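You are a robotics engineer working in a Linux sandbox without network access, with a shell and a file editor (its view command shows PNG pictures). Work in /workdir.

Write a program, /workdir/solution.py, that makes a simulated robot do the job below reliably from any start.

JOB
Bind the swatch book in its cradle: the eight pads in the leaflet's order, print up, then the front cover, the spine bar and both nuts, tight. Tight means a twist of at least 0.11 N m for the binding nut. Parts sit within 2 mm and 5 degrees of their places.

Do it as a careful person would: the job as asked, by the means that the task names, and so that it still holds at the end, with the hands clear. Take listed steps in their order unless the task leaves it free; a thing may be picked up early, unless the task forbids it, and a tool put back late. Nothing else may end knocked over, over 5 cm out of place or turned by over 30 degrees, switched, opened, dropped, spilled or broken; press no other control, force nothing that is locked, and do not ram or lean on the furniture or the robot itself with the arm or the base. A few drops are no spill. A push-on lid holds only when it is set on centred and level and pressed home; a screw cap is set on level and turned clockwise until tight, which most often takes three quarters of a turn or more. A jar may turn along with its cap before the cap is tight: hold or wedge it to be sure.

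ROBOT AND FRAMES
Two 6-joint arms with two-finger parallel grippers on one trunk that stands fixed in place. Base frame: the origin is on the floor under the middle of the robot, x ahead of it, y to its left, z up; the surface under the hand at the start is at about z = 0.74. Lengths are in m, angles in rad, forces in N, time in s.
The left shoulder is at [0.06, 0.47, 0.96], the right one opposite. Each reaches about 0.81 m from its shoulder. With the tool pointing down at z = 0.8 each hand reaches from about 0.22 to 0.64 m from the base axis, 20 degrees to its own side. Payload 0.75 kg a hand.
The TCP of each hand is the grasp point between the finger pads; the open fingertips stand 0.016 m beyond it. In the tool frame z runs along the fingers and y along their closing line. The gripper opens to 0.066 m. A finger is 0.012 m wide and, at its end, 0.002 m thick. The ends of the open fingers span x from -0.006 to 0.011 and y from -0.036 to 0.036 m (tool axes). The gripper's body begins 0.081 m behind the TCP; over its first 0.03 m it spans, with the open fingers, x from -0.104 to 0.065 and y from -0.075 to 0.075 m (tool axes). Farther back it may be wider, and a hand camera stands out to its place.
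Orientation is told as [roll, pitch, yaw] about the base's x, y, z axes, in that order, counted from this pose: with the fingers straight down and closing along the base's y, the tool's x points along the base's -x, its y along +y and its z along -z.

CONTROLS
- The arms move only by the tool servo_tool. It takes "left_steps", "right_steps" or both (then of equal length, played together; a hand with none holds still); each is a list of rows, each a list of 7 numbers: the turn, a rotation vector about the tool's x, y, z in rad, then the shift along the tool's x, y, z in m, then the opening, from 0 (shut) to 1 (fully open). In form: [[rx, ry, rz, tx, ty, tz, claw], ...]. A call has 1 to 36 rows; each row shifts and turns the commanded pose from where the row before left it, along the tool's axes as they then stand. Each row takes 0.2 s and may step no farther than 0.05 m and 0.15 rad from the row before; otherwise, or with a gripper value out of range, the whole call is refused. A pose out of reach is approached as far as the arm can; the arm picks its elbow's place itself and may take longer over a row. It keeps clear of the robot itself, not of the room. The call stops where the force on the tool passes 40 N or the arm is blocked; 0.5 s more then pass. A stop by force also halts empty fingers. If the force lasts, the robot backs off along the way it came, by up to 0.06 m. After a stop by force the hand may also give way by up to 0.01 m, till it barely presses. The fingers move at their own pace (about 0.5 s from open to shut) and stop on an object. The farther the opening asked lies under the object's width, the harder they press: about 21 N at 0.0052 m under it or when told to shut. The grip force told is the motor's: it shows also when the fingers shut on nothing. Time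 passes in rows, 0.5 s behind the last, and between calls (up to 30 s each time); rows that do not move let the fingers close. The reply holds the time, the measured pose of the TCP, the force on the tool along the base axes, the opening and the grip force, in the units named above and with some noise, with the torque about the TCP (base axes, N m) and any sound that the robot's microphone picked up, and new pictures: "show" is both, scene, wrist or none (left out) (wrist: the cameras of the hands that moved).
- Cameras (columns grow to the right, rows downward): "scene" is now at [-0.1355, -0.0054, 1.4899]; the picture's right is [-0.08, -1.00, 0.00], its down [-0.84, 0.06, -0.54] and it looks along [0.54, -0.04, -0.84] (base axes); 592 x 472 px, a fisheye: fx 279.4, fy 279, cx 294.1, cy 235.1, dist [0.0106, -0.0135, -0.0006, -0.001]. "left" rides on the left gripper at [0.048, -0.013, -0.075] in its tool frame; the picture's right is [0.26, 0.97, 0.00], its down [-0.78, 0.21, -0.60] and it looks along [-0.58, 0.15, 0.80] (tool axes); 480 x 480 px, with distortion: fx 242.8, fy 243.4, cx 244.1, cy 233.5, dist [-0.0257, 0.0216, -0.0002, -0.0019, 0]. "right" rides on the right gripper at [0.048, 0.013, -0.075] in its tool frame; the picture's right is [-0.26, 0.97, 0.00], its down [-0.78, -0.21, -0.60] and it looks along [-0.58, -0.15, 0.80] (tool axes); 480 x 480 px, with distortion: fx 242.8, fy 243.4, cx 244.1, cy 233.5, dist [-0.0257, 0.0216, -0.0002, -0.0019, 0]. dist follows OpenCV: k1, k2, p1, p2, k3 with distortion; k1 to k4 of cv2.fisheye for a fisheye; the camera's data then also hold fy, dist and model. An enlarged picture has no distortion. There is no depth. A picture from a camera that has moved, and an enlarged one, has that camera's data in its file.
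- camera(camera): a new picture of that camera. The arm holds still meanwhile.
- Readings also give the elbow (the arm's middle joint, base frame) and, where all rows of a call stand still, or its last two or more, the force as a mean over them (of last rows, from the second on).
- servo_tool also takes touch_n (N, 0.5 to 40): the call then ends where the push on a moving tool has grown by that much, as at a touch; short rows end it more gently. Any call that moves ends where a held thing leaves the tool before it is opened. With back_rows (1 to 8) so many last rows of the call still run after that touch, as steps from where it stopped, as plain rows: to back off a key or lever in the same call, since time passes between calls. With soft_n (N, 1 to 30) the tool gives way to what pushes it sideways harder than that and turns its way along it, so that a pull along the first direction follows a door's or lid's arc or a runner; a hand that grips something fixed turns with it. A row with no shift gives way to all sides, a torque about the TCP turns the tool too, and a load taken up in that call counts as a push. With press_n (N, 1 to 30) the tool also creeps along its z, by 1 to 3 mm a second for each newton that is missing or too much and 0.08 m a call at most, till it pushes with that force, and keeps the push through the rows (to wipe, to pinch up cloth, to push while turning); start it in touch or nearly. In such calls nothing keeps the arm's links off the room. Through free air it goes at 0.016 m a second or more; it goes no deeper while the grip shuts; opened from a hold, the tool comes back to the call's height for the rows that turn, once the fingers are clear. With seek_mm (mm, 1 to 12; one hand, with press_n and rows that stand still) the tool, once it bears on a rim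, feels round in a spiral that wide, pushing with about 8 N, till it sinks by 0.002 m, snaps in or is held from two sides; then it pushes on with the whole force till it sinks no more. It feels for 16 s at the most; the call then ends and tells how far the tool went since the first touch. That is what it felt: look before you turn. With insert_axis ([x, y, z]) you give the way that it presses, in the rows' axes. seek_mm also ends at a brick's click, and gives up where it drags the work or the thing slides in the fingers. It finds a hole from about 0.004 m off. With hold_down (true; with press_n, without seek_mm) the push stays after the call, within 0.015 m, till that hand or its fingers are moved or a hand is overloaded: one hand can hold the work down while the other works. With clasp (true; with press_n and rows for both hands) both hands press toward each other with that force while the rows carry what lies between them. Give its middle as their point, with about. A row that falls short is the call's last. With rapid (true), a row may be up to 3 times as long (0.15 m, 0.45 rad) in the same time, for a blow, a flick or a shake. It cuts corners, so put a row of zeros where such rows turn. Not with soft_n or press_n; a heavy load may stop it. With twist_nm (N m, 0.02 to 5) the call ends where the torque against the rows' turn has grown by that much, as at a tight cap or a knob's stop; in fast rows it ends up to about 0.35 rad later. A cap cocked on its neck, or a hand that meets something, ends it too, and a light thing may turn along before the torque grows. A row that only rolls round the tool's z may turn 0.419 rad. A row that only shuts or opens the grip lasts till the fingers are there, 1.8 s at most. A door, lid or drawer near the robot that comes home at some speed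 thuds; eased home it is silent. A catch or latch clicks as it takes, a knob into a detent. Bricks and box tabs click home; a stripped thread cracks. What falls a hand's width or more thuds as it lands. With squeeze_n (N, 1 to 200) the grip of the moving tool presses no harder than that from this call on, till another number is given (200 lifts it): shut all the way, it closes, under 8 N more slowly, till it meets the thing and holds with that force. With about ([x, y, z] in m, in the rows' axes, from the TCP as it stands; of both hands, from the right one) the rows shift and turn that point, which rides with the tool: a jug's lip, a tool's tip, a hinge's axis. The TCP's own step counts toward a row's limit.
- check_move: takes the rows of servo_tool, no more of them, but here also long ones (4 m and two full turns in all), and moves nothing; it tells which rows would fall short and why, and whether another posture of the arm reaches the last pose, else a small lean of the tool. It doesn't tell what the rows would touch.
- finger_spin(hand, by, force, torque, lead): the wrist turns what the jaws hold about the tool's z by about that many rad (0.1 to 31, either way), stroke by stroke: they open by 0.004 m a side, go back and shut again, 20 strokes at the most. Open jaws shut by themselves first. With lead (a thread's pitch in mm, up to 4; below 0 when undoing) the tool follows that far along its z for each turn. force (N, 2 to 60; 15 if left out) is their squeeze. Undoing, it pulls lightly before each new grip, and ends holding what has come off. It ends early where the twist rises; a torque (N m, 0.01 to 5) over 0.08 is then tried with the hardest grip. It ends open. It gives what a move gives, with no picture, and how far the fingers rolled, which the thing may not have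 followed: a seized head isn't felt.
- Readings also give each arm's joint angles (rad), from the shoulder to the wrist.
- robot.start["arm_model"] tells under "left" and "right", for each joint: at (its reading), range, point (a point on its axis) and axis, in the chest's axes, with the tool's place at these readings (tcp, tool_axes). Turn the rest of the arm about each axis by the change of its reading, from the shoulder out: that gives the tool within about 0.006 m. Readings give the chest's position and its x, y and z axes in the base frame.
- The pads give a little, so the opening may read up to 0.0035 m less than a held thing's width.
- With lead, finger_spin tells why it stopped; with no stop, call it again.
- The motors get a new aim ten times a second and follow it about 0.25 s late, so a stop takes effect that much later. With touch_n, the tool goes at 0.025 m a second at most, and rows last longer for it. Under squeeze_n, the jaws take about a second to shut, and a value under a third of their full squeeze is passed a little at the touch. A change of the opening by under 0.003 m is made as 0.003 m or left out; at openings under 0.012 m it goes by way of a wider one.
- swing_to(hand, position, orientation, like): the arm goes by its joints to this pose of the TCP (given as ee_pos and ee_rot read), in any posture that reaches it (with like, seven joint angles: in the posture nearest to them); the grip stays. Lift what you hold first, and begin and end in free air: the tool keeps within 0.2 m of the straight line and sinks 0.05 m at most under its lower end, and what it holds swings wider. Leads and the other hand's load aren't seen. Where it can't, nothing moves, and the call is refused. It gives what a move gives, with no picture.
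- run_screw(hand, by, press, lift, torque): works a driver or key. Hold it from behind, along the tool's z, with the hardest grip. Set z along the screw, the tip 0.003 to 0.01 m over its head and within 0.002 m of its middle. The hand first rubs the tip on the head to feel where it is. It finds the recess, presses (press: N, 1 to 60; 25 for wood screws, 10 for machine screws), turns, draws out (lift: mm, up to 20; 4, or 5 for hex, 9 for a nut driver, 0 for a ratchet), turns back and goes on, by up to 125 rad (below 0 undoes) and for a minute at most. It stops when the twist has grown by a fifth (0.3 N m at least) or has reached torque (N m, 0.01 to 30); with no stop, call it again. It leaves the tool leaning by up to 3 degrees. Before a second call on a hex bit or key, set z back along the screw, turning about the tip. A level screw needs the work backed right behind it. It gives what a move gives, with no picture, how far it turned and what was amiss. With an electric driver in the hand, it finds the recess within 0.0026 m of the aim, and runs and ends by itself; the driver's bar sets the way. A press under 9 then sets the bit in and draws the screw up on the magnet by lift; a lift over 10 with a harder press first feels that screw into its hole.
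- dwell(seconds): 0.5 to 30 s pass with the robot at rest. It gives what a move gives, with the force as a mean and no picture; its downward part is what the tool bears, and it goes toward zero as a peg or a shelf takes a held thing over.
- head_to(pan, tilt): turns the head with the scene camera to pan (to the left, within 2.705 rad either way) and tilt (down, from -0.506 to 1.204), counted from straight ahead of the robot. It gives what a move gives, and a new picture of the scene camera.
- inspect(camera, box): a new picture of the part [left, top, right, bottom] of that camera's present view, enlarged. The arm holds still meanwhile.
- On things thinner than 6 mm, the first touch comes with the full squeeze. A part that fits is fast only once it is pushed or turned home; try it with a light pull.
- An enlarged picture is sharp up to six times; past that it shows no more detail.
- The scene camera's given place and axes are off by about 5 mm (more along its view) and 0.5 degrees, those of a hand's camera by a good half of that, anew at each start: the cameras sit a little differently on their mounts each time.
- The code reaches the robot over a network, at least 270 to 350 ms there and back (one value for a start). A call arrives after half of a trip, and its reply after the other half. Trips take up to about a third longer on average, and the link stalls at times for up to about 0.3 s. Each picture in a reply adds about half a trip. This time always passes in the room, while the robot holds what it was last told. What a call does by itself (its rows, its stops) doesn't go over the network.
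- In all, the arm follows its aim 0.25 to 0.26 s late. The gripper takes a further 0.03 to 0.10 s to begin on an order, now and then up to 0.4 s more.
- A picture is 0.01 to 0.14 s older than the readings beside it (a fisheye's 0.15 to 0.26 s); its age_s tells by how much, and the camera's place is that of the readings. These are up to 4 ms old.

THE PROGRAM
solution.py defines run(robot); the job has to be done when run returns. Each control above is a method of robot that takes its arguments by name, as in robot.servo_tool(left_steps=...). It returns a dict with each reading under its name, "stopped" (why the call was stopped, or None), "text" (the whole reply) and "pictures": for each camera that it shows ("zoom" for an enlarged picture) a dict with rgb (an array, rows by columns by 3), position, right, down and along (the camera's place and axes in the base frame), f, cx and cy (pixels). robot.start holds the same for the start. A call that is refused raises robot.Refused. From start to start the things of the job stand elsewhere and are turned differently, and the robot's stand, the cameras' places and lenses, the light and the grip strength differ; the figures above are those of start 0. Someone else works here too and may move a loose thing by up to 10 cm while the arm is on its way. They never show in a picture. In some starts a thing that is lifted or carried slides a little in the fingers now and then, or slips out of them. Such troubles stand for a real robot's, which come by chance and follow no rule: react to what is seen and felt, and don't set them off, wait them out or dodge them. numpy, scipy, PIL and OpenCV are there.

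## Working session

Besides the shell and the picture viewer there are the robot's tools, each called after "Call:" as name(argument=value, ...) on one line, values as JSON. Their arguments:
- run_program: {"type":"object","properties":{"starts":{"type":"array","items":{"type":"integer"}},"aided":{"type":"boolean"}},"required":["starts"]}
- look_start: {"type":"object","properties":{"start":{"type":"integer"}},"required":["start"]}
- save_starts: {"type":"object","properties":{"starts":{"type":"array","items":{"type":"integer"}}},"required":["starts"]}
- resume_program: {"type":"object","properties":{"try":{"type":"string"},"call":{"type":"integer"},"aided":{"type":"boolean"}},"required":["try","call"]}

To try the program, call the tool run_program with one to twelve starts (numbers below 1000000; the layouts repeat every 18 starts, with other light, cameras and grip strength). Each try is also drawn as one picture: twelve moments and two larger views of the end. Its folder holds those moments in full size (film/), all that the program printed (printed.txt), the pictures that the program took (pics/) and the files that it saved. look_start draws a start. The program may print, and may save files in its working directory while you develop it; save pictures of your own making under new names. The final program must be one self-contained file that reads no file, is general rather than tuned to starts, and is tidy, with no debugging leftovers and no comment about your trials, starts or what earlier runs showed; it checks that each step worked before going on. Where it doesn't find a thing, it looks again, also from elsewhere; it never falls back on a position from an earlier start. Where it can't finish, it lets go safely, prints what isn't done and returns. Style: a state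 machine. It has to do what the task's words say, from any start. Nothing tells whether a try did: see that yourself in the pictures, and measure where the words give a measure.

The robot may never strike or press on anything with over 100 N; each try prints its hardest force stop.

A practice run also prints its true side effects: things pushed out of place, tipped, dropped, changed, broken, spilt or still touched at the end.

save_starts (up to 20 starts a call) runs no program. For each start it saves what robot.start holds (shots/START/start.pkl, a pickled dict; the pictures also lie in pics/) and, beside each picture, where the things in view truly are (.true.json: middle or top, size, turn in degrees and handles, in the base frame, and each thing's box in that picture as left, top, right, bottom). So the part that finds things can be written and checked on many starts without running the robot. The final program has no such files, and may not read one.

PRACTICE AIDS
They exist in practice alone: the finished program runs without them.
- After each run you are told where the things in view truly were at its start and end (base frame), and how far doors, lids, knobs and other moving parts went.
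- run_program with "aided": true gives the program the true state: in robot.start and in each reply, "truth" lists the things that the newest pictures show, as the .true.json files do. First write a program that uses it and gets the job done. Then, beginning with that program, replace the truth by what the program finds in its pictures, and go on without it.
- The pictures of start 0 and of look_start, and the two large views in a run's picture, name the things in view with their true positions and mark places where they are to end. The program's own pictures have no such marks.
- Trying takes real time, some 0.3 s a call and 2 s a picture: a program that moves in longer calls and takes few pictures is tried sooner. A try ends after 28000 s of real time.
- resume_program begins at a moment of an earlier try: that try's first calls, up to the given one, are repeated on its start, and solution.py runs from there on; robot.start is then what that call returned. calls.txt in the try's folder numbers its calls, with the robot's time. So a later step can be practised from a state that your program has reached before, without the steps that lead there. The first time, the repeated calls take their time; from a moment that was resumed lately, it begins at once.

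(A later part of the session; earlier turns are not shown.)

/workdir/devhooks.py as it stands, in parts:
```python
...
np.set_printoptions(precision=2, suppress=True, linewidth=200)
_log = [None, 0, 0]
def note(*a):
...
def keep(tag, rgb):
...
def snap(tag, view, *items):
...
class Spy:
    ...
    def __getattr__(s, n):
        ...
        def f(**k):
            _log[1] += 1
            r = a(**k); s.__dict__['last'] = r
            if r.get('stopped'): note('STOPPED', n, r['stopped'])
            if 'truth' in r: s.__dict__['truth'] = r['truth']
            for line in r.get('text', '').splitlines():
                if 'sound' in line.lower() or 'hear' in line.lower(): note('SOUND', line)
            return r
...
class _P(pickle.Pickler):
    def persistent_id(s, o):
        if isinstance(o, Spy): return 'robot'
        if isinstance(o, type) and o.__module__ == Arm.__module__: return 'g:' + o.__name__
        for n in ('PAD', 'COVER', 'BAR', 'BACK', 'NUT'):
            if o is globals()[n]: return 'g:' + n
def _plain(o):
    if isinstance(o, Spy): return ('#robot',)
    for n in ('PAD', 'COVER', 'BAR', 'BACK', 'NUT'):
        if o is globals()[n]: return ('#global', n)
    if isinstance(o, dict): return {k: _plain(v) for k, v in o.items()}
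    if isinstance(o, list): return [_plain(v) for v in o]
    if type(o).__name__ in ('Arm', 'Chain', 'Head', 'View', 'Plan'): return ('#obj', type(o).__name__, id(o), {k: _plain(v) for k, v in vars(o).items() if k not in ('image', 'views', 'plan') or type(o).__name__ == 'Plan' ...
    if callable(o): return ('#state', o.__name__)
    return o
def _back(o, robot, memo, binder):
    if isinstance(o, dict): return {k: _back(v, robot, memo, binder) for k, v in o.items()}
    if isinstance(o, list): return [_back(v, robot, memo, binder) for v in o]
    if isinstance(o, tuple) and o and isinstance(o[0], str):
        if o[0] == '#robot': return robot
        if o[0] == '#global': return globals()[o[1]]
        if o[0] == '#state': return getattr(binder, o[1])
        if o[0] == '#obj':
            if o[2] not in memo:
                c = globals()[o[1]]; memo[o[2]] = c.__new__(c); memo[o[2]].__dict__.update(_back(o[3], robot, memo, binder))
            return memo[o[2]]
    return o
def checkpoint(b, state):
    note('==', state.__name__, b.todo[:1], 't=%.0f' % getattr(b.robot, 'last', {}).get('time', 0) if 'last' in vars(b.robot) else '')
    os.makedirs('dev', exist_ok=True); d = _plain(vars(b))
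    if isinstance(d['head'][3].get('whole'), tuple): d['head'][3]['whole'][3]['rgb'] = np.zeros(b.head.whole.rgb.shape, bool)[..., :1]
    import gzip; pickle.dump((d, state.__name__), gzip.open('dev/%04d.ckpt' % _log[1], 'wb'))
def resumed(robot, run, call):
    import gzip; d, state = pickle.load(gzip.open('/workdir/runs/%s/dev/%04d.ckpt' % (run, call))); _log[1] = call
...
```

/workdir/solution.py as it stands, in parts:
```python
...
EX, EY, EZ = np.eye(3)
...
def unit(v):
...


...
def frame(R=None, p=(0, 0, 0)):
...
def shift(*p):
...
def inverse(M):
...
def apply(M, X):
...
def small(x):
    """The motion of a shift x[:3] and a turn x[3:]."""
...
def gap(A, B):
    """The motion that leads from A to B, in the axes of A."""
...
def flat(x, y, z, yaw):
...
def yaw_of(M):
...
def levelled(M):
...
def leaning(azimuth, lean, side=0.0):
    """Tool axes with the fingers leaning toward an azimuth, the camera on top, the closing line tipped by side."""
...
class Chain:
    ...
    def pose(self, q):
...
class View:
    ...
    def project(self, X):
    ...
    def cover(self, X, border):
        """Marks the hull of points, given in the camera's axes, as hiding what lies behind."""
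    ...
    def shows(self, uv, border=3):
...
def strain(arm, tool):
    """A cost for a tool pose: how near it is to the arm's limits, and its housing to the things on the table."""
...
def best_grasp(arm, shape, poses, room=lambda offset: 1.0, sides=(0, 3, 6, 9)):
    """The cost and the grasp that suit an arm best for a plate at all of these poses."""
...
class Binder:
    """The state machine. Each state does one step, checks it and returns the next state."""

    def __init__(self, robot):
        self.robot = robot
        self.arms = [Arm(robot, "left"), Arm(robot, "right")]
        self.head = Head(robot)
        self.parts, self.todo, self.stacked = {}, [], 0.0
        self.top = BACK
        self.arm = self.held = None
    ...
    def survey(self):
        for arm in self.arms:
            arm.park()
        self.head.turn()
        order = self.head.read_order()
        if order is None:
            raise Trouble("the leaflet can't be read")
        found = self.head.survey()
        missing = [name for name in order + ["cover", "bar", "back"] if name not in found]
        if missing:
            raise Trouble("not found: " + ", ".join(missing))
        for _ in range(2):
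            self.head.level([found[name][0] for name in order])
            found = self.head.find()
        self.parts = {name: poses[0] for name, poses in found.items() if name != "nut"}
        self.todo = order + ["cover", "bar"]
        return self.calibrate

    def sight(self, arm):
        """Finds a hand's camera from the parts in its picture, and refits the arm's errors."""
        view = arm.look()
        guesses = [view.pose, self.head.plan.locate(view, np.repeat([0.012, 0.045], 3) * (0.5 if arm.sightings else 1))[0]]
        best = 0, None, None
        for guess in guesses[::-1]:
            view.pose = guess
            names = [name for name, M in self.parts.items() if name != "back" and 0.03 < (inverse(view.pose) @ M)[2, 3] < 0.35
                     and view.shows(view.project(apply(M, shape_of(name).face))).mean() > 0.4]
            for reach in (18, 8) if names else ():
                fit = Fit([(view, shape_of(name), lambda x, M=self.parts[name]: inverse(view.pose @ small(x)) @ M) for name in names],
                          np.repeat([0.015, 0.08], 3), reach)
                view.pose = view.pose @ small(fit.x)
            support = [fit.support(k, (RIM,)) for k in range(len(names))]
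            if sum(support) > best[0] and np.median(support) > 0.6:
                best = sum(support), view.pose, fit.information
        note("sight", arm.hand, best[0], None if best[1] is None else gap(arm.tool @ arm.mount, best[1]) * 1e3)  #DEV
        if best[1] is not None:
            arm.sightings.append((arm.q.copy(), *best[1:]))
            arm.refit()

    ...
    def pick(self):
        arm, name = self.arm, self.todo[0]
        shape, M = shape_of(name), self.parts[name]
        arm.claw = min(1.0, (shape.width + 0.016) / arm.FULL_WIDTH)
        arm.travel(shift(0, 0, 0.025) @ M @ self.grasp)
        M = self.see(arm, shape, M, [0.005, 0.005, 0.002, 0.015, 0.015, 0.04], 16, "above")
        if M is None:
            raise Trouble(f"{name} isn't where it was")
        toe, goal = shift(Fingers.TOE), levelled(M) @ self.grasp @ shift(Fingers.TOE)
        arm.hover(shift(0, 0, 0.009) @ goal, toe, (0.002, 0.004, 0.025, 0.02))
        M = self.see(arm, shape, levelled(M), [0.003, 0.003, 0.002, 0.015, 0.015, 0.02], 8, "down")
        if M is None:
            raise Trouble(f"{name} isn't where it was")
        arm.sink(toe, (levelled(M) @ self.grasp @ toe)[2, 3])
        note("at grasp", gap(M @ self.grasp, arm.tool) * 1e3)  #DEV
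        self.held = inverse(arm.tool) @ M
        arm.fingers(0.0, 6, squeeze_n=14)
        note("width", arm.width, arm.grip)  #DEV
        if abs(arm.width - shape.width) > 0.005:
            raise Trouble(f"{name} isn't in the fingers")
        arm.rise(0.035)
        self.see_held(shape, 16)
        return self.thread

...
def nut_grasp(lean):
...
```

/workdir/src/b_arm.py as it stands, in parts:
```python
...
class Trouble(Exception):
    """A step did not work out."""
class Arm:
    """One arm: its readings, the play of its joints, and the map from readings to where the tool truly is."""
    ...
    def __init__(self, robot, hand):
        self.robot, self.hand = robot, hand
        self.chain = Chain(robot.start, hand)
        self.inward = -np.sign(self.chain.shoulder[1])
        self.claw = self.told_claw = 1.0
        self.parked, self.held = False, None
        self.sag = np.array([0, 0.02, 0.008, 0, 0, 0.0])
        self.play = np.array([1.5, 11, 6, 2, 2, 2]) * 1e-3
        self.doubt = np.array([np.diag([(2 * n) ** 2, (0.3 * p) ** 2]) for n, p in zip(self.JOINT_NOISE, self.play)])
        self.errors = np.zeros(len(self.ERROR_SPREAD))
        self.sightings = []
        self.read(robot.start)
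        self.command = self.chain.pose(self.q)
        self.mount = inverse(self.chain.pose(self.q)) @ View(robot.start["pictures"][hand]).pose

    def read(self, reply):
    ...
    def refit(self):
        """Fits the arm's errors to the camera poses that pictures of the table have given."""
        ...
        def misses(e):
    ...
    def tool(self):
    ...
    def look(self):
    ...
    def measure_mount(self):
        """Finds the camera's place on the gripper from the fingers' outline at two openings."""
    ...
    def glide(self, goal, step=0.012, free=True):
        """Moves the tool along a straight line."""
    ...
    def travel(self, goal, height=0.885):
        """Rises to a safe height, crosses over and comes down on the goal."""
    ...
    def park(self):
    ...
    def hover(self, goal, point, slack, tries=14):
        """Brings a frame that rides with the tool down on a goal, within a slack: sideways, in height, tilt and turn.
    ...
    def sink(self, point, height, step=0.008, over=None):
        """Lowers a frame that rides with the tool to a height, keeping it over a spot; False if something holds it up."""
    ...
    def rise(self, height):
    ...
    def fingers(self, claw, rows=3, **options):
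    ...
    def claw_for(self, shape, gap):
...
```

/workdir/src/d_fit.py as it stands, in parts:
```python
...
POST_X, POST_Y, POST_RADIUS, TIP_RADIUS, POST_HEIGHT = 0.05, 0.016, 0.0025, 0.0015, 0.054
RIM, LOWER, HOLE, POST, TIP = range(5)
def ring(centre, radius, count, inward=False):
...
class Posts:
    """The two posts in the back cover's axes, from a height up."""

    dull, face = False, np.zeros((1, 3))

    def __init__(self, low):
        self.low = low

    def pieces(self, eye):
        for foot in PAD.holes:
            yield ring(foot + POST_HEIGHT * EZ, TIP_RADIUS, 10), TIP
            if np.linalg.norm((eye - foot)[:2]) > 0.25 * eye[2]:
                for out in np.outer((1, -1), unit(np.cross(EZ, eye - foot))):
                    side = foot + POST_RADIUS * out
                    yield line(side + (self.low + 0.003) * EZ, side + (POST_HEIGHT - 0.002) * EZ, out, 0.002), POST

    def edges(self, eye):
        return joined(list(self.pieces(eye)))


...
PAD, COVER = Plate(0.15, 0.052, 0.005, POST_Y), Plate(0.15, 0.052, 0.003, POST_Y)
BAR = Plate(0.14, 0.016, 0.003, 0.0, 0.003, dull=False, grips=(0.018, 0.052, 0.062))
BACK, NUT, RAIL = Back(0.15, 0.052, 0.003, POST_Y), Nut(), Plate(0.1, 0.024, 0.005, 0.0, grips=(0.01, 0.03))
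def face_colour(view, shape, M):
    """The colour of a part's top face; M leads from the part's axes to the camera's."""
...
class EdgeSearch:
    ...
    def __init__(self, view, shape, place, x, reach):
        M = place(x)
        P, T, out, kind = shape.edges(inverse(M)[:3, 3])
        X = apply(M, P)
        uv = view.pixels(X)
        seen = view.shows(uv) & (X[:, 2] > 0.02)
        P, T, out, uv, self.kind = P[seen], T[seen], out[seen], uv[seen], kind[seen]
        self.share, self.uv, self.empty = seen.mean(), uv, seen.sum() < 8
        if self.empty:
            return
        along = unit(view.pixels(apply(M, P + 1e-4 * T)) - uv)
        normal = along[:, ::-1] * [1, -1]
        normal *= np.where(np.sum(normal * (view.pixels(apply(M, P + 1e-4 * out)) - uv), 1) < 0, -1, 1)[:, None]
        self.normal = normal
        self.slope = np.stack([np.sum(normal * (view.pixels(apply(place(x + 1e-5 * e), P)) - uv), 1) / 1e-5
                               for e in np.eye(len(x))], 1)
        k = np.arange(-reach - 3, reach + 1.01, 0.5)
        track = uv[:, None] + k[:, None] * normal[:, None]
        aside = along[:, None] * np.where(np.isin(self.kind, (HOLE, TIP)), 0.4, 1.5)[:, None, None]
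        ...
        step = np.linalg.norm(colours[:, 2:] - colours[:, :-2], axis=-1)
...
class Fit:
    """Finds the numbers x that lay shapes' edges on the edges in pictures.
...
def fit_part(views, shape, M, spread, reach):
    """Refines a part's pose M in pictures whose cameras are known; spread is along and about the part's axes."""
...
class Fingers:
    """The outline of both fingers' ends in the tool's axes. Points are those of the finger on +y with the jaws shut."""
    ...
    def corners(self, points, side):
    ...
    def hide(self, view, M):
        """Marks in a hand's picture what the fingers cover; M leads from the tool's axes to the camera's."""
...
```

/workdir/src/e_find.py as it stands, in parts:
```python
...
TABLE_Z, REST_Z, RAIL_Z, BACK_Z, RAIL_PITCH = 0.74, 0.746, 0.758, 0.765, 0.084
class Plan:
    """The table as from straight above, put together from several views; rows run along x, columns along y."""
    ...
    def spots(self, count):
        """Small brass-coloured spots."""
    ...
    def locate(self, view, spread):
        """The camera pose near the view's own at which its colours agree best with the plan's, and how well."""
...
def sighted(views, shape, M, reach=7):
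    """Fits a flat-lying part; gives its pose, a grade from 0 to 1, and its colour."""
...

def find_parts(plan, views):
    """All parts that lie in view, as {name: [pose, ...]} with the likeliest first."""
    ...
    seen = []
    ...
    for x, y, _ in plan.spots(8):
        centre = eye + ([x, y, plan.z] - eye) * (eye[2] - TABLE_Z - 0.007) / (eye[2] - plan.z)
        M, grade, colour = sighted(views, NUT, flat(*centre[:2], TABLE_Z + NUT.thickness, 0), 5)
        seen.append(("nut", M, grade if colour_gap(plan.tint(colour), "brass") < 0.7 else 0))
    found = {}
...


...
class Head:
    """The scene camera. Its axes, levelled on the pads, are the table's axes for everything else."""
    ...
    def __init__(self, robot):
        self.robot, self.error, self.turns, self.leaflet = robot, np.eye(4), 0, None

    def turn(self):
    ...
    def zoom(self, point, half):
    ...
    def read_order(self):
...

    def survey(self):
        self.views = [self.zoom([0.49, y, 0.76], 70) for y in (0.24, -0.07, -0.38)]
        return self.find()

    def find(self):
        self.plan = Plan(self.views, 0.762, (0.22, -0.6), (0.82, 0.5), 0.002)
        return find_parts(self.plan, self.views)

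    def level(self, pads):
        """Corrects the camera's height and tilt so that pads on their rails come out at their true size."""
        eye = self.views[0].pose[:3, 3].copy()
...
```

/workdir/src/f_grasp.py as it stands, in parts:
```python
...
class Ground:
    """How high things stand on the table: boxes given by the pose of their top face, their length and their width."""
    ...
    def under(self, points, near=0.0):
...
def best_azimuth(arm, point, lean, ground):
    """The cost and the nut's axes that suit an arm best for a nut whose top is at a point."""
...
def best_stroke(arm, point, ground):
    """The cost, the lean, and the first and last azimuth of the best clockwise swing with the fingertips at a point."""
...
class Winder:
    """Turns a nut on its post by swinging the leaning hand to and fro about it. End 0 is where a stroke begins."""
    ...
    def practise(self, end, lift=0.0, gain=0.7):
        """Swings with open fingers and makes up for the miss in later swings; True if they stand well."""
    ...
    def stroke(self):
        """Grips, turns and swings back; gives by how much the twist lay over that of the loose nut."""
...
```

```bash
cd /workdir && cat > src/g_job.py <<'E'


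# ---------------------------------------------------------------- the job

NUTS = {"first nut": -POST_X, "second nut": POST_X}


def shape_of(name):
    return NUT if name in NUTS else {"cover": COVER, "bar": BAR, "back": BACK}.get(name, PAD)


def distance(A, B):
    return np.linalg.norm((A - B)[:2, 3])


class Binder:
    """The state machine. Each state does one step, checks it and returns the next state."""

    TRIES = 6

    def __init__(self, robot):
        self.robot = robot
        self.arms = [Arm(robot, "left"), Arm(robot, "right")]
        self.head = Head(robot)
        self.todo = ["pads", "cover", "bar", *NUTS]
        self.parts, self.nuts, self.rails, self.misses = {}, [], [], []
        self.stacked, self.top, self.troubles = 0.0, BACK, 0
        self.arm = self.placer = self.seer = self.origin = self.drawn = None
        self.calibrated = self.on_post = False

    @property
    def shape(self):
        return shape_of(self.todo[0])

    def use(self, arm):
        """Makes an arm the working one, with the other out of its way."""
        for other in self.arms:
            if other is not arm:
                other.park()
        self.arm = arm

    def done(self):
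        self.parts.pop(self.todo.pop(0), None)
        self.troubles, self.misses, self.on_post = 0, [], False
        return self.choose

    # -- looking

    def find(self):
        """Updates where the parts lie from the head's pictures; gives the names of those that are needed now and not seen."""
        if self.todo[0] == "pads":
            self.todo[:1] = self.head.read_order() or ["pads"]
        if self.todo[0] == "pads":
            return ["leaflet"]
        found = self.head.survey(self.ground())
        plates = [name for name in self.todo if name not in (*NUTS, "rest")] + ["back"] * (self.top is BACK)
        if not self.head.levelled and all(name in found for name in plates):
            found = self.head.level([name for name in plates if shape_of(name) is PAD], found, self.ground())
        for poses in found.values():
            poses.sort(key=lambda M: sum(distance(M, N) < 0.01 for N in self.misses) // 2)
        self.parts.update({name: found[name][0] for name in plates if name in found})
        self.nuts = [M for M in found.get("nut", []) if distance(M, self.parts.get("back", np.eye(4))) > 0.09]
        if self.todo[0] in NUTS:
            return [] if self.nuts or self.on_post else ["nut"]
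        return [name for name in (plates[:1] if self.calibrated else plates) if name not in found]

    def survey(self):
        self.use(None)
        if self.head.whole is None:
            self.head.turn()
        for _ in Head.AIMS:
            missing = self.find()
            note("survey", missing, {k: np.round(M[:3, 3], 3).tolist() for k, M in self.parts.items()}, [M[:3, 3] * 1e3 for M in self.nuts]); keep("plan", self.head.plan.image if self.head.plan else np.zeros((9, 9, 3)))  #DEV
            if not missing:
                return self.choose if self.calibrated else self.calibrate
            self.head.turn()
        raise Trouble("not found: " + ", ".join(missing))

    def sight(self, arm):
        """Finds a hand's camera from the parts in its picture, and refits the arm's errors."""
        view = arm.look()
        guesses = [self.head.plan.locate(view, np.repeat([0.012, 0.045], 3) * (0.5 if arm.sightings else 1))[0], view.pose]
        best = 0, None, None
        for view.pose in guesses:
            names = [name for name, M in self.parts.items() if name != "back" and 0.03 < (inverse(view.pose) @ M)[2, 3] < 0.35
                     and view.shows(view.project(apply(M, shape_of(name).face))).mean() > 0.4]
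            for reach in (18, 8) if names else ():
                fit = Fit([(view, shape_of(name), lambda x, M=self.parts[name]: inverse(view.pose @ small(x)) @ M) for name in names],
                          np.repeat([0.015, 0.08], 3), reach)
                view.pose = view.pose @ small(fit.x)
            support = [fit.support(k, (RIM,)) for k in range(len(names))]
            if sum(support) > best[0] and np.median(support) > 0.6:
                best = sum(support), view.pose, fit.information
        note("sight", arm.hand, best[0], None if best[1] is None else gap(arm.tool @ arm.mount, best[1]) * 1e3)  #DEV
        if best[1] is not None:
            arm.sightings.append((arm.q.copy(), *best[1:]))
            arm.refit()

    def calibrate(self):
        """Lets both hands look at the parts from several sides, to learn where they truly are."""
        before = dict(self.parts)
        for arm in self.arms:
            self.use(arm)
            arm.sightings, arm.errors = [], 0 * arm.errors
            own = sorted((M[:3, 3] for name, M in self.parts.items() if shape_of(name) is PAD), key=lambda p: arm.inward * p[1])[:4]
            near, far = min(own, key=lambda p: p[0]), max(own, key=lambda p: p[0])
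            middle, book = self.parts["bar"][:3, 3], self.parts["back"][:3, 3]
            looks = [((near + far) / 2, 0.13, 0.0, 0.6), (near, 0.1, 0.4, 0.4), (0.3 * near + 0.7 * far, 0.09, -0.6, 0.7),
                     (middle - [0.02, 0.04 * arm.inward, 0], 0.1, 0.0, 0.65), ((book + middle) / 2 - 0.08 * arm.inward * EY, 0.12, -0.5, 0.8),
                     ((near + far) / 2, 0.1, -1.2, 0.6)]
            for point, height, turn, lean in looks:
                arm.travel(frame(leaning(arm.inward * (np.pi / 2 + turn), lean), point + height * EZ))
                arm.mounted = arm.mounted or arm.measure_mount()
                if arm.mounted:
                    self.sight(arm)
            note(arm.hand, "errors", arm.errors * 1e3)  #DEV
        self.use(None)
        missing = self.find()
        note("moved", missing, {k: np.round(gap(M, self.parts[k])[[0, 1, 5]] * 1e3, 1).tolist() for k, M in before.items() if distance(M, self.parts[k]) > 0.001}); keep("plan", self.head.plan.image)  #DEV
        if missing or any(distance(M, self.parts[name]) > 0.004 for name, M in before.items() if name != "back"):
            raise Trouble("things were moved while the hands looked at them")
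        if any(len(arm.sightings) < 4 for arm in self.arms):
            raise Trouble("a hand's camera doesn't show the parts")
        self.calibrated, self.troubles = True, 0
        return self.choose

    def see(self, arm, shape, M, spread, reach, tag):
        """A part's pose by a hand's picture, looked for around M with a spread along and about its axes; None if it isn't there."""
        view, spread = arm.look(), np.array(spread)
        for other in self.arms:
            if other is not arm and other.held is not None:
                Fingers(other.width).hide(view, inverse(view.pose) @ other.tool)
        steps = [2 * sign * np.eye(6)[k] * spread for k in (1, 0, 4, 5, 2) if spread[k] > 0.001 for sign in (1, -1)]
        best = 0.0, None
        for step in [np.zeros(6)] + steps:
            N, fit = fit_part([view], shape, M @ small(step), spread, reach)
            share = 0.5 if shape is NUT else 0.25
            grade = (1 - share) * fit.support(0, (RIM,)) + share * fit.support(0, (HOLE,))
            if grade > best[0] + 0.02:
                best = grade, N
            if grade > 0.84:
                break
        note(tag, arm.hand, gap(M, best[1] if best[1] is not None else M) * 1e3, best[0], "*" if step.any() else "", None if tag != "above" or best[1] is None else face_colour(view, shape, inverse(view.pose) @ best[1])); snap(tag, view, (shape, best[1] if best[1] is not None else M))  #DEV
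        return best[1] if best[0] > 0.65 else None

    def see_held(self, reach=8):
        """Finds how the part lies in the working hand."""
        arm, shape = self.arm, self.shape
        spread = [0.002, 0.002, 0.0002, 0.005, 0.005, 1e-5] if shape is NUT else [0.003, 0.003, 0.003, 0.05, 0.05, 0.03]
        M = self.see(arm, shape, arm.tool @ arm.held, spread, reach, "held") if abs(arm.width - shape.width) < 0.005 else None
        if M is None:
            raise Trouble(f"the {self.todo[0]} has left its place in the fingers")
        arm.held = inverse(arm.tool) @ M

    def seat(self, shape, height):
        """A plate's pose on the posts with its underside at a height over the back cover."""
        return self.parts["back"] @ shift(0, POST_Y - shape.hole_y, height + shape.thickness)

    def see_book(self, arm, top, stacked):
        """Finds the posts and the topmost plate of a stack as this arm sees them; True if both are there."""
        view, book = arm.look(), self.parts["back"]
        eye, lying = inverse(view.pose), inverse(book) @ self.seat(top, stacked - top.thickness)
        loose = np.array([0.0006, 0.0006, 0.001, 0.02, 0.01, 0.009]) * (0.01 if top is BACK else 1)
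        fit = Fit([(view, top, lambda x: eye @ book @ small(x[:6]) @ lying @ small(x[6:])),
                   (view, Posts(stacked), lambda x: eye @ book @ small(x[:6]))],
                  np.r_[0.003, 0.003, 0.002, 0.005, 0.005, 0.015, loose], 12)
        M = book @ small(fit.x[:6])
        note("book", arm.hand, fit.x * 1e3, fit.support(0, (RIM,)), fit.support(1, (POST,)), fit.support(1, (TIP,)))  #DEV
        snap("book", view, (top, M @ lying @ small(fit.x[6:])), (Posts(stacked), M))  #DEV
        if fit.support(0, (RIM,)) < 0.65 or fit.support(1, (POST, TIP)) < 0.4:
            return False
        tips = shift(0, POST_Y, POST_HEIGHT)
        self.parts["back"], self.seer = levelled(M @ tips) @ inverse(tips), arm
        return True

    def visit_book(self, arm, top, stacked):
        """Looks at the book from one place after another; True once it is seen as expected."""
        self.use(arm)
        arm.claw = 1.0
        _, grasp = best_grasp(arm, PAD, [self.seat(PAD, POST_HEIGHT)], 1.0)
        for back, up, aside in ((0.015, 0.025, 0.0), (0.03, 0.04, -0.015), (0.005, 0.03, 0.012)):
            arm.travel(shift(aside, -back * arm.inward, 0) @ self.seat(PAD, POST_HEIGHT + up) @ grasp, 0.86)
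            if self.see_book(arm, top, stacked):
                return True
        return False

    def ground(self, post=None, nut=None):
        """What is known to stand on the table, but for one loose nut and the nut on one post."""
        boxes = [(M, 0.022, 0.022) for M in self.nuts if M is not nut]
        for M in self.rails:
            boxes += [(M, RAIL.length, RAIL.width), (M @ shift(0, 0, REST_Z - RAIL_Z), 0.12, RAIL_PITCH)]
        if "back" in self.parts:
            boxes += [(self.parts["back"] @ shift(0, 0, 0.005), 0.18, 0.08), (self.parts["back"] @ shift(0, 0, self.stacked - 0.003), 0.15, 0.052)]
            boxes += [(self.parts["back"] @ shift(x, POST_Y, POST_HEIGHT + 0.006), 0.02, 0.02) for x in NUTS.values() if x != post]
        return Ground(TABLE_Z, boxes)

    # -- taking and leaving

    def take(self, arm, shape, M, grasp):
        """Comes down on a part that lies at about M, and grips it."""
        nut = shape is NUT
        arm.claw = arm.claw_for(shape, 0.008)
        arm.travel(shift(0, 0, 0.027) @ M @ grasp)
        N = self.see(arm, shape, M, [0.005, 0.005, 0.0002, 0.003, 0.003, 1e-5] if nut else [0.005, 0.005, 0.003, 0.015, 0.015, 0.04], 16, "above")
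        if N is not None:
            arm.hover(shift(0, 0, 0.011 if nut else 0.009) @ N @ grasp @ TOE, TOE, (0.0015, 0.003, 0.02, 0.05) if nut else (0.002, 0.004, 0.025, 0.02))
            N = self.see(arm, shape, N, [0.002, 0.002, 0.0002, 0.003, 0.003, 1e-5] if nut else [0.003, 0.003, 0.002, 0.015, 0.015, 0.02], 8, "down")
        if N is None:
            self.misses.append(M)
            raise Trouble(f"the {self.todo[0]} isn't where it was")
        arm.sink(TOE, (N @ grasp @ TOE)[2, 3])
        note("at grasp", gap(N @ grasp, arm.tool) * 1e3)  #DEV
        arm.fingers(0.0, 5, squeeze_n=14)
        note("width", arm.width)  #DEV
        if abs(arm.width - shape.width) > 0.005:
            raise Trouble(f"the {self.todo[0]} isn't in the fingers")
        arm.held = inverse(arm.tool) @ N

    @staticmethod
    def release(arm, rise=0.035):
        arm.fingers(min(1.0, (arm.width + 0.014) / arm.FULL_WIDTH))
        arm.held = None
        arm.rise(rise)

    def put_down(self, goal):
        """Sets the part in the working hand down with its top at a pose."""
        arm = self.arm
        arm.travel(shift(0, 0, 0.02) @ goal @ inverse(arm.held))
        arm.hover(shift(0, 0, 0.006) @ goal, arm.held, (0.0015, 0.003, 0.03, 0.04))
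        arm.sink(arm.held, goal[2, 3] - 0.001, 0.004)
        self.release(arm)

    def choose(self):
        if not self.todo:
            return self.finish
        if self.todo[0] in NUTS:
            return self.screw if self.on_post else self.choose_nut
        return self.return_rest if self.todo[0] == "rest" else self.choose_plate

    def pick(self):
        self.use(self.picker)
        self.take(self.arm, self.shape, self.origin, self.grasp)
        if self.shape is not NUT and abs(self.origin[2, 3] - self.shape.thickness - RAIL_Z) < 0.004:
            self.rails = [M for M in self.rails if distance(M, self.origin) > 0.05] + [self.origin @ shift(0, 0, -self.shape.thickness)]
        self.arm.rise(0.035)
        self.see_held(16)
        if self.shape is NUT:
            return self.set_nut if self.placer else self.relay_nut
        return self.thread if self.placer is self.arm else self.hand_over

    # -- plates

    def choose_plate(self):
        """Settles which arm picks the next plate and which one threads it, and how they grip it."""
        shape, self.origin = self.shape, self.parts[self.todo[0]]
        seats = [self.seat(shape, height + 0.003) for height in (self.stacked, POST_HEIGHT)]
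        room = max(0.0, self.origin[2, 3] - shape.thickness - REST_Z - 0.001)
        plans = []
        for arm, other in (self.arms, self.arms[::-1]):
            cost, grasp = best_grasp(arm, shape, [self.origin] + seats, min(room, 0.006))
            plans.append((cost, arm, grasp, arm, grasp))
            if cost > 5:
                (first, picking), (second, placing) = best_grasp(arm, shape, [self.origin], room, 0.05), best_grasp(other, shape, seats, 0.006)
                plans.append((first + second + 4 + 50 * (first > 9), arm, picking, other, placing))
        cost, self.picker, self.grasp, self.placer, self.placing = min(plans, key=lambda p: p[0])
        if cost > 50 and shape is PAD and self.drawn is None and self.free_rail() is not None:
            return self.draw_rest
        if np.isinf(cost):
            raise Trouble(f"the {self.todo[0]} is out of reach")
        if self.seer is not self.placer and not self.visit_book(self.placer, self.top, self.stacked):
            raise Trouble("the book isn't as it was")
        return self.pick

    def free_rail(self):
        """An emptied rail in the same row as the next pad, nearer to the robot; None if there is none."""
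        way = -np.sign(self.origin[0, 1]) * self.origin[:3, 1]
        rails = (shift(k * RAIL_PITCH * way - PAD.thickness * EZ) @ self.origin for k in (2, 3, 1))
        return next((R for R in rails if all(distance(R, M) > 0.05 for M in self.parts.values())
                     and any(distance(R, M) < 0.11 for M in self.rails)), None)

    def slide_rest(self, arm, rail, way):
        """Grips a rest by an emptied rail and slides it over the table."""
        self.use(arm)
        _, grasp = best_grasp(arm, RAIL, [rail, shift(way) @ rail], 0.004)
        if grasp is None:
            raise Trouble("the rest is out of reach")
        arm.claw = arm.claw_for(RAIL, 0.013)
        arm.travel(shift(0, 0, 0.025) @ rail @ grasp)
        arm.hover(shift(0, 0, 0.012) @ rail @ grasp @ TOE, TOE, (0.003, 0.004, 0.03, 0.02))
        reached = arm.sink(TOE, (rail @ grasp @ TOE)[2, 3])
        snap("rail", arm.look(), (RAIL, rail))  #DEV
        if reached:
            arm.fingers(0.0, 5, squeeze_n=14)
        note("rail", reached, arm.width)  #DEV
        if not reached or abs(arm.width - RAIL.width) > 0.005:
            raise Trouble("the rest's rail isn't in the fingers")
        start = arm.tool
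        arm.glide(shift(way) @ start, 0.005, free=False)
        moved = shift((arm.tool - start)[:3, 3] * [1, 1, 0])
        note("slid", way * 1e3, gap(start, arm.tool) * 1e3, moved[:3, 3] * 1e3, arm.force)  #DEV
        self.release(arm)
        self.rails = [moved @ M if abs((inverse(rail) @ M)[0, 3]) < 0.02 else M for M in self.rails]
        return moved @ rail

    def draw_rest(self):
        """Draws a rest nearer along its row, as far as it takes to reach the next pad."""
        arm = min(self.arms, key=lambda a: np.linalg.norm(self.origin[:3, 3] - a.chain.shoulder))
        rail = self.free_rail()
        ways = [length * unit((rail - self.origin)[:3, 3] * [1, 1, 0]) for length in np.arange(0.04, 0.13, 0.01)]
        way = next((w for w in ways if best_grasp(arm, PAD, [shift(w) @ self.origin], 0.011, 0.05)[0] < 3.5), ways[-1])
        self.drawn = arm, self.slide_rest(arm, rail, way), -way
        self.todo.insert(1, "rest")
        return self.survey

    def return_rest(self):
        self.slide_rest(*self.drawn)
        self.drawn = None
        self.done()
        return self.survey

    def hand_over(self):
        """Holds the plate out between the arms, and lets the other hand take it by its free end."""
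        giver, taker, ground = self.arm, self.placer, Ground(RAIL_Z + PAD.thickness)
        places = [flat(x, y, 0.805, yaw_of(self.parts["back"])) for x in (0.34, 0.38, 0.42) for y in (-0.05, 0.0, 0.05)]
        place = min(places, key=lambda M: strain(giver, M @ inverse(giver.held), ground) + strain(taker, M @ self.placing, ground)
                    + np.hypot(M[0, 3] - 0.4, M[1, 3]))
        giver.travel(place @ inverse(giver.held))
        self.see_held()
        self.take(taker, self.shape, giver.tool @ giver.held, self.placing)
        self.release(giver)
        self.use(taker)
        self.see_held(16)
        return self.thread

    def thread(self):
        """Brings the plate's holes over the posts, lowers it onto the stack and lets go."""
        arm, shape = self.arm, self.shape
        holes, floor = shift(0, shape.hole_y, -shape.thickness), self.parts["back"][2, 3]
        arm.travel(self.seat(shape, POST_HEIGHT + 0.014) @ inverse(arm.held), 0.87)
        goal = self.seat(shape, POST_HEIGHT + 0.003) @ holes
        for _ in range(5):
            self.see_held()
            arm.hover(goal, arm.held @ holes, (0.0006, 0.002, 0.02, 0.007))
            snap("hover", arm.look(), (shape, arm.tool @ arm.held), (Posts(0.05), self.parts["back"]))  #DEV
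            if arm.sink(arm.held @ holes, floor + POST_HEIGHT - 0.004, 0.005):
                self.see_held()
                if apply(arm.tool @ arm.held, shape.holes)[:, 2].max() - shape.thickness < floor + POST_HEIGHT - 0.0015:
                    break
            arm.rise(0.03)
        else:
            raise Trouble(f"the {self.todo[0]} doesn't go on the posts")
        toes = apply(inverse(arm.held), [Fingers(arm.width).corners(Fingers.TOE, side) for side in (1, -1)])
        low = max(self.stacked, 0.004) + max(0.0, -shape.thickness - toes[:, 2].min()) + 0.001
        arm.sink(arm.held @ holes, floor + low, over=goal[:3, 3])
        note("released", ((arm.tool @ arm.held @ holes)[2, 3] - floor - self.stacked) * 1e3, (low - self.stacked) * 1e3)  #DEV
        snap("low", arm.look(), (shape, arm.tool @ arm.held), (Posts(low + 0.005), self.parts["back"]))  #DEV
        self.release(arm, floor + POST_HEIGHT + 0.035 - arm.tool[2, 3])
        stacked = self.stacked + shape.thickness
        if not (self.see_book(arm, shape, stacked) or self.visit_book(arm, shape, stacked)):
            raise Trouble(f"the {self.todo[0]} doesn't lie on the book")
        self.stacked, self.top = stacked, shape
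        self.done()
        return self.survey if self.todo[0] in NUTS else self.choose

    # -- nuts

    def post(self, height):
        return apply(self.parts["back"], [NUTS[self.todo[0]], POST_Y, height])

    def choose_nut(self):
        """Settles which arm takes a nut to the next post; where none reaches both, the nut goes by way of an emptied rail."""
        nut = min(self.nuts, key=lambda M: sum(distance(M, N) < 0.01 for N in self.misses) // 2)
        ground, plans = self.ground(NUTS[self.todo[0]], nut), []
        rail = max(self.rails[-2:], key=lambda M: -M[0, 3]) @ shift(0, 0, NUT.thickness)
        for arm in self.arms:
            for lean in np.radians([25, 33, 38, 42, 45]):
                cost, origin = best_azimuth(arm, nut[:3, 3], lean, ground)
                cost += ((lean - 0.58) / 0.2) ** 2
                for placer, point, extra in ((arm, self.post(self.stacked + 0.017), 0), (None, rail[:3, 3], 12)):
                    if np.isfinite(cost) and (placer or distance(nut, rail) > 0.02):
                        more, goal = best_azimuth(arm, point, lean, ground)
                        plans.append((cost + more + extra, arm, origin, nut_grasp(lean), placer, goal))
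        cost, self.picker, self.origin, self.grasp, self.placer, self.placing = min(plans, key=lambda p: p[0], default=[np.inf] * 6)
        if np.isinf(cost):
            self.misses += [nut, nut]
            raise Trouble("the nut is out of reach")
        note("nut plan", cost, self.picker.hand, bool(self.placer), np.degrees([np.arccos(-self.grasp[2, 2]), yaw_of(self.origin), yaw_of(self.placing)]))  #DEV
        self.nuts = [M for M in self.nuts if M is not nut]
        if self.placer and self.seer is not self.placer and self.todo[0] == "first nut" and not self.visit_book(self.placer, self.top, self.stacked):
            raise Trouble("the book isn't as it was")
        return self.pick

    def relay_nut(self):
        self.put_down(self.placing)
        self.nuts.insert(0, self.placing)
        return self.choose_nut

    def set_nut(self):
        """Lowers the nut over the post's tip, down to the thread."""
        arm, azimuth = self.arm, yaw_of(self.placing)
        bottom = shift(0, 0, -NUT.thickness)

        def over_tip(height, back=0.0):
            return flat(*self.post(POST_HEIGHT + height), azimuth) @ shift(-back, 0, 0)

        for back in (0.022, 0.03, 0.016, 0.024):
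            arm.travel(over_tip(0.012, back) @ inverse(arm.held @ bottom), 0.87)
            self.see_held(10)
            if not self.see_post(arm):
                continue
            arm.glide(over_tip(0.012) @ inverse(arm.held @ bottom))
            arm.hover(over_tip(0.003), arm.held @ bottom, (0.0005, 0.002, 0.02, 0.03))
            snap("hover", arm.look(), (NUT, arm.tool @ arm.held), (Posts(0.05), self.parts["back"]))  #DEV
            arm.sink(arm.held @ bottom, self.post(POST_HEIGHT - 0.006)[2], 0.003)
            note("nut depth", (self.post(POST_HEIGHT) - (arm.tool @ arm.held @ bottom)[:3, 3]) * 1e3); snap("sunk", arm.look(), (NUT, arm.tool @ arm.held))  #DEV
            if (arm.tool @ arm.held @ bottom)[2, 3] < self.post(POST_HEIGHT - 0.0025)[2]:
                self.release(arm, 0.025)
                self.on_post = True
                return self.screw
            arm.rise(0.02)
        raise Trouble("the nut doesn't go on the post")

    def see_post(self, arm):
        """Finds the bar and the next post's tip as this arm sees them, past the nut in its fingers; True if they are there."""
        view, book = arm.look(), self.parts["back"]
        eye, post = inverse(view.pose), Posts(self.stacked, [NUTS[self.todo[0]]])
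        rim = ring(np.zeros(3), NUT.radius, 12)[0]
        for M in [arm.tool @ arm.held] + [book @ shift(x, POST_Y, self.stacked + NUT.thickness) for name, x in NUTS.items() if name not in self.todo]:
            view.cover(apply(eye @ M, np.vstack([rim, rim - NUT.thickness * EZ])), 3)
        at, lying = book @ shift(NUTS[self.todo[0]], POST_Y, POST_HEIGHT), self.seat(BAR, self.stacked - BAR.thickness)
        fit = Fit([(view, BAR, lambda x: eye @ at @ small(x[:6]) @ flat(x[6], x[7], 0, x[8]) @ inverse(at) @ lying),
                   (view, post, lambda x: eye @ at @ small(x[:6]) @ inverse(at) @ book)],
                  np.array([0.003, 0.003, 0.001, 0.005, 0.005, 0.02, 0.0004, 0.0004, 0.005]), 12)
        M = at @ small(fit.x[:6])
        note("post", arm.hand, fit.x * 1e3, fit.support(0, (RIM,)), fit.support(1, (TIP,)))  #DEV
        snap("post", view, (BAR, M @ flat(*fit.x[6:8], 0, fit.x[8]) @ inverse(at) @ lying), (post, M @ inverse(at) @ book))  #DEV
        if fit.support(0, (RIM,)) < 0.55 or fit.support(1, (TIP,)) < 0.4:
            return False
        self.parts["back"], self.seer = levelled(M) @ inverse(at) @ book, None
        return True

    def centre(self, winder, end, lift):
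        """Sees the nut from one end of the stroke and moves that end onto it."""
        top = max(self.stacked + 0.0167 - 0.0008 * winder.turned / (2 * np.pi), self.stacked + NUT.thickness)
        M = self.see(self.arm, NUT, flat(*winder.spots[end, :2], self.post(top)[2], 0), [0.002, 0.002, 0.0002, 0.01, 0.01, 1e-5], 12, "nut")
        if M is None:
            return False
        winder.spots[end, :2] = M[:2, 3]
        return True

    def screw(self):
        """Turns the nut down, stroke by stroke, until it twists back hard."""
        point, ground = self.post(self.stacked + 0.0025), self.ground(NUTS[self.todo[0]])
        cost, lean, azimuths, arm = min(((*best_stroke(arm, point, ground), arm) for arm in self.arms), key=lambda p: p[0] + 2 * (p[3] is not self.arm))
        if np.isinf(cost):
            raise Trouble("the post is out of reach")
        note("stroke plan", arm.hand, cost, np.degrees([lean, *azimuths]))  #DEV
        self.use(arm)
        winder = Winder(arm, point, lean, azimuths)
        arm.claw = Winder.OPEN
        arm.travel(winder.pose(0, 0.022 * EZ), 0.87)
        seen = []
        for lift in (0.018, 0.009, 0.004, 0.001):
            for end in (1, 0):
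                winder.practise(end, lift)
                if lift > 0.005:
                    seen.append(self.centre(winder, end, lift))
            if lift > 0.005 and not any(seen):
                self.on_post = False
                raise Trouble("the nut isn't on its post")
        firm = 0
        while firm < 2:
            if winder.turned > 12 * 2 * np.pi:
                raise Trouble("the nut doesn't get tight")
            for _ in range(4):
                if winder.practise(0, gain=0.4):
                    break
                winder.practise(1)
            firm = firm + 1 if winder.stroke() > 0.15 else 0
            truth_note(self, winder)  #DEV
        arm.fingers(Winder.OPEN)
        arm.rise(0.03)
        return self.done()

    # -- ending

    def recover(self):
        """Puts back what a hand still holds, frees both hands and looks again."""
        for arm in sorted(self.arms, key=lambda a: a is self.arm):
            if arm is self.arm and arm.held is not None and arm.width > 0.008:
                arm.rise(max(0.01, BACK_Z + POST_HEIGHT + 0.035 - arm.tool[2, 3]))
                places = [self.origin] + [M @ shift(0, 0, self.shape.thickness) for M in self.rails if self.shape is not NUT]
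                self.put_down(min(places, key=lambda M: strain(arm, M @ inverse(arm.held), Ground(TABLE_Z)) + 3 * (M is not self.origin)))
            elif not arm.parked:
                self.release(arm, 0.02)
        return self.survey

    def finish(self):
        self.use(None)
        print("The book is bound.")

    def give_up(self):
        for step in (self.recover, lambda: self.use(None)):
            try:
                step()
            except (Trouble, self.robot.Refused) as trouble:
                print("While letting go:", trouble)
        print("Not done:", ", ".join(self.todo))

    def run(self, state=None):
        state = state or self.survey
        while state:
            checkpoint(self, state)  #DEV
            try:
                state = state()
            except (Trouble, self.robot.Refused) as trouble:
                print(f"In {state.__name__}: {trouble}")
                note("TROUBLE", trouble); trouble_picture(self)  #DEV
                self.troubles += 1
                state = self.recover if self.troubles < self.TRIES else self.give_up
E
python3 - <<'E'
p='/workdir/src/b_arm.py'; s=open(p).read()
s=s.replace("self.parked, self.held = False, None","self.parked, self.mounted, self.held = False, False, None")
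open(p,'w').write(s)
p='/workdir/src/d_fit.py'; s=open(p).read()
s=s.replace('''    """The two posts in the back cover's axes, from a height up."""''','''    """The posts in the back cover's axes, from a height up."""''')
s=s.replace("""    def __init__(self, low):
        self.low = low

    def pieces(self, eye):
        for foot in PAD.holes:""","""    def __init__(self, low, places=(-POST_X, POST_X)):
        self.low, self.feet = low, np.array([[x, POST_Y, 0] for x in places])

    def pieces(self, eye):
        for foot in self.feet:""")
s=s.replace("self.share, self.uv, self.empty = seen.mean(), uv, seen.sum() < 8","self.share, self.empty = seen.mean(), seen.sum() < 6")
s=s.replace("        self.normal = normal\n","")
open(p,'w').write(s)
p='/workdir/src/e_find.py'; s=open(p).read()
s=s.replace("def find_parts(plan, views):","def find_parts(plan, views, ground):")
s=s.replace("""        centre = eye + ([x, y, plan.z] - eye) * (eye[2] - TABLE_Z - 0.007) / (eye[2] - plan.z)
        M, grade, colour = sighted(views, NUT, flat(*centre[:2], TABLE_Z + NUT.thickness, 0), 5)
""","""        heights = np.arange(TABLE_Z + 0.09, TABLE_Z - 0.0005, -0.002)
        centres = eye + np.outer((eye[2] - heights - 0.007) / (eye[2] - plan.z), [x, y, plan.z] - eye)
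        k = np.argmax(ground.under(centres) > heights - 0.001)
        M, grade, colour = sighted(views, NUT, flat(*centres[k, :2], heights[k] + NUT.thickness, 0), 5)
""")
s=s.replace("""        self.robot, self.error, self.turns, self.leaflet = robot, np.eye(4), 0, None
""","""        self.robot, self.error, self.turns, self.levelled = robot, np.eye(4), 0, False
        self.whole = self.leaflet = self.plan = None
""")
s=s.replace("""    def survey(self):
        self.views = [self.zoom([0.49, y, 0.76], 70) for y in (0.24, -0.07, -0.38)]
        return self.find()

    def find(self):
        self.plan = Plan(self.views, 0.762, (0.22, -0.6), (0.82, 0.5), 0.002)
        return find_parts(self.plan, self.views)

    def level(self, pads):
""","""    def survey(self, ground):
        self.views = [self.zoom([0.49, y, 0.76], 70) for y in (0.24, -0.07, -0.38)]
        return self.find(ground)

    def find(self, ground):
        self.plan = Plan(self.views, 0.762, (0.22, -0.6), (0.82, 0.5), 0.002)
        return find_parts(self.plan, self.views, ground)

    def level(self, names, found, ground):
        \"\"\"Levels the camera on the named pads, and finds the parts anew.\"\"\"
        for _ in range(2):
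            self.tilt([found[name][0] for name in names if name in found])
            found = self.find(ground)
        self.levelled = True
        return found

    def tilt(self, pads):
""")
open(p,'w').write(s)
p='/workdir/devhooks.py'; s=open(p).read()
s=s.replace("for n in ('PAD', 'COVER', 'BAR', 'BACK', 'NUT'):\n        if o is globals()[n]: return ('#global', n)","for n in ('PAD', 'COVER', 'BAR', 'BACK', 'NUT'):\n        if o is globals()[n]: return ('#global', n)\n    if isinstance(o, tuple): return ('#tuple', [_plain(v) for v in o])")
s=s.replace("        if o[0] == '#robot': return robot\n","        if o[0] == '#robot': return robot\n        if o[0] == '#tuple': return tuple(_back(o[1], robot, memo, binder))\n")
s=s.replace("if k not in ('image', 'views', 'plan') or type(o).__name__ == 'Plan'})","if k not in ('image', 'views') or type(o).__name__ == 'Plan'})")
s=s.replace("    os.makedirs('dev', exist_ok=True); d = _plain(vars(b))\n","    os.makedirs('dev', exist_ok=True); d = _plain(vars(b))\n    if state.__name__ != 'calibrate': d['head'][3]['plan'] = None\n    if state.__name__ == 'choose' and b.todo: return\n")
s=s.replace("    note('==', state.__name__, b.todo[:1], 't=%.0f' % getattr(b.robot, 'last', {}).get('time', 0) if 'last' in vars(b.robot) else '')","    if state.__name__ != 'choose': note('==', state.__name__, b.todo[:1], 't=%.0f' % _log[3], 'real=%.0f' % (_time.time() - _log[4]))")
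s=s.replace("_log = [None, 0, 0]","_log = [None, 0, 0, 0, _time.time()]")
s=s.replace("r = a(**k); s.__dict__['last'] = r","r = a(**k); s.__dict__['last'] = r; _log[3] = r.get('time', _log[3])")
s+='''
def truth_note(b, winder):
    if 'truth' in b.robot.start and len(winder.twists) % 8 == 0:
        snap('turn', b.arm.look())
        note('   truth', [(x['name'][:5], x['centre'], x['yaw'], x.get('tilt')) for x in b.robot.truth if ('nut' in x['name'] or 'bar' in x['name'] or 'back' in x['name']) and x['centre'][2] > .78])
def trouble_picture(b):
    if b.head.whole is not None:
        keep('trouble', b.head.zoom([0.48, 0, 0.76], 130).rgb)
'''
open(p,'w').write(s)
E
cat > m0.py <<'E'

def run(robot):
    Binder(Spy(robot)).run()
E
cat > m1.py <<'E'

def run(robot):
    b,state=resumed(Spy(robot),*RESUME)
    b.run(state)
E
sh build.sh m0.py; python3 -c "import solution"; python3 -m pyflakes solution.py 2>&1 | head
```

```text
python3.13: No module named pyflakes
```

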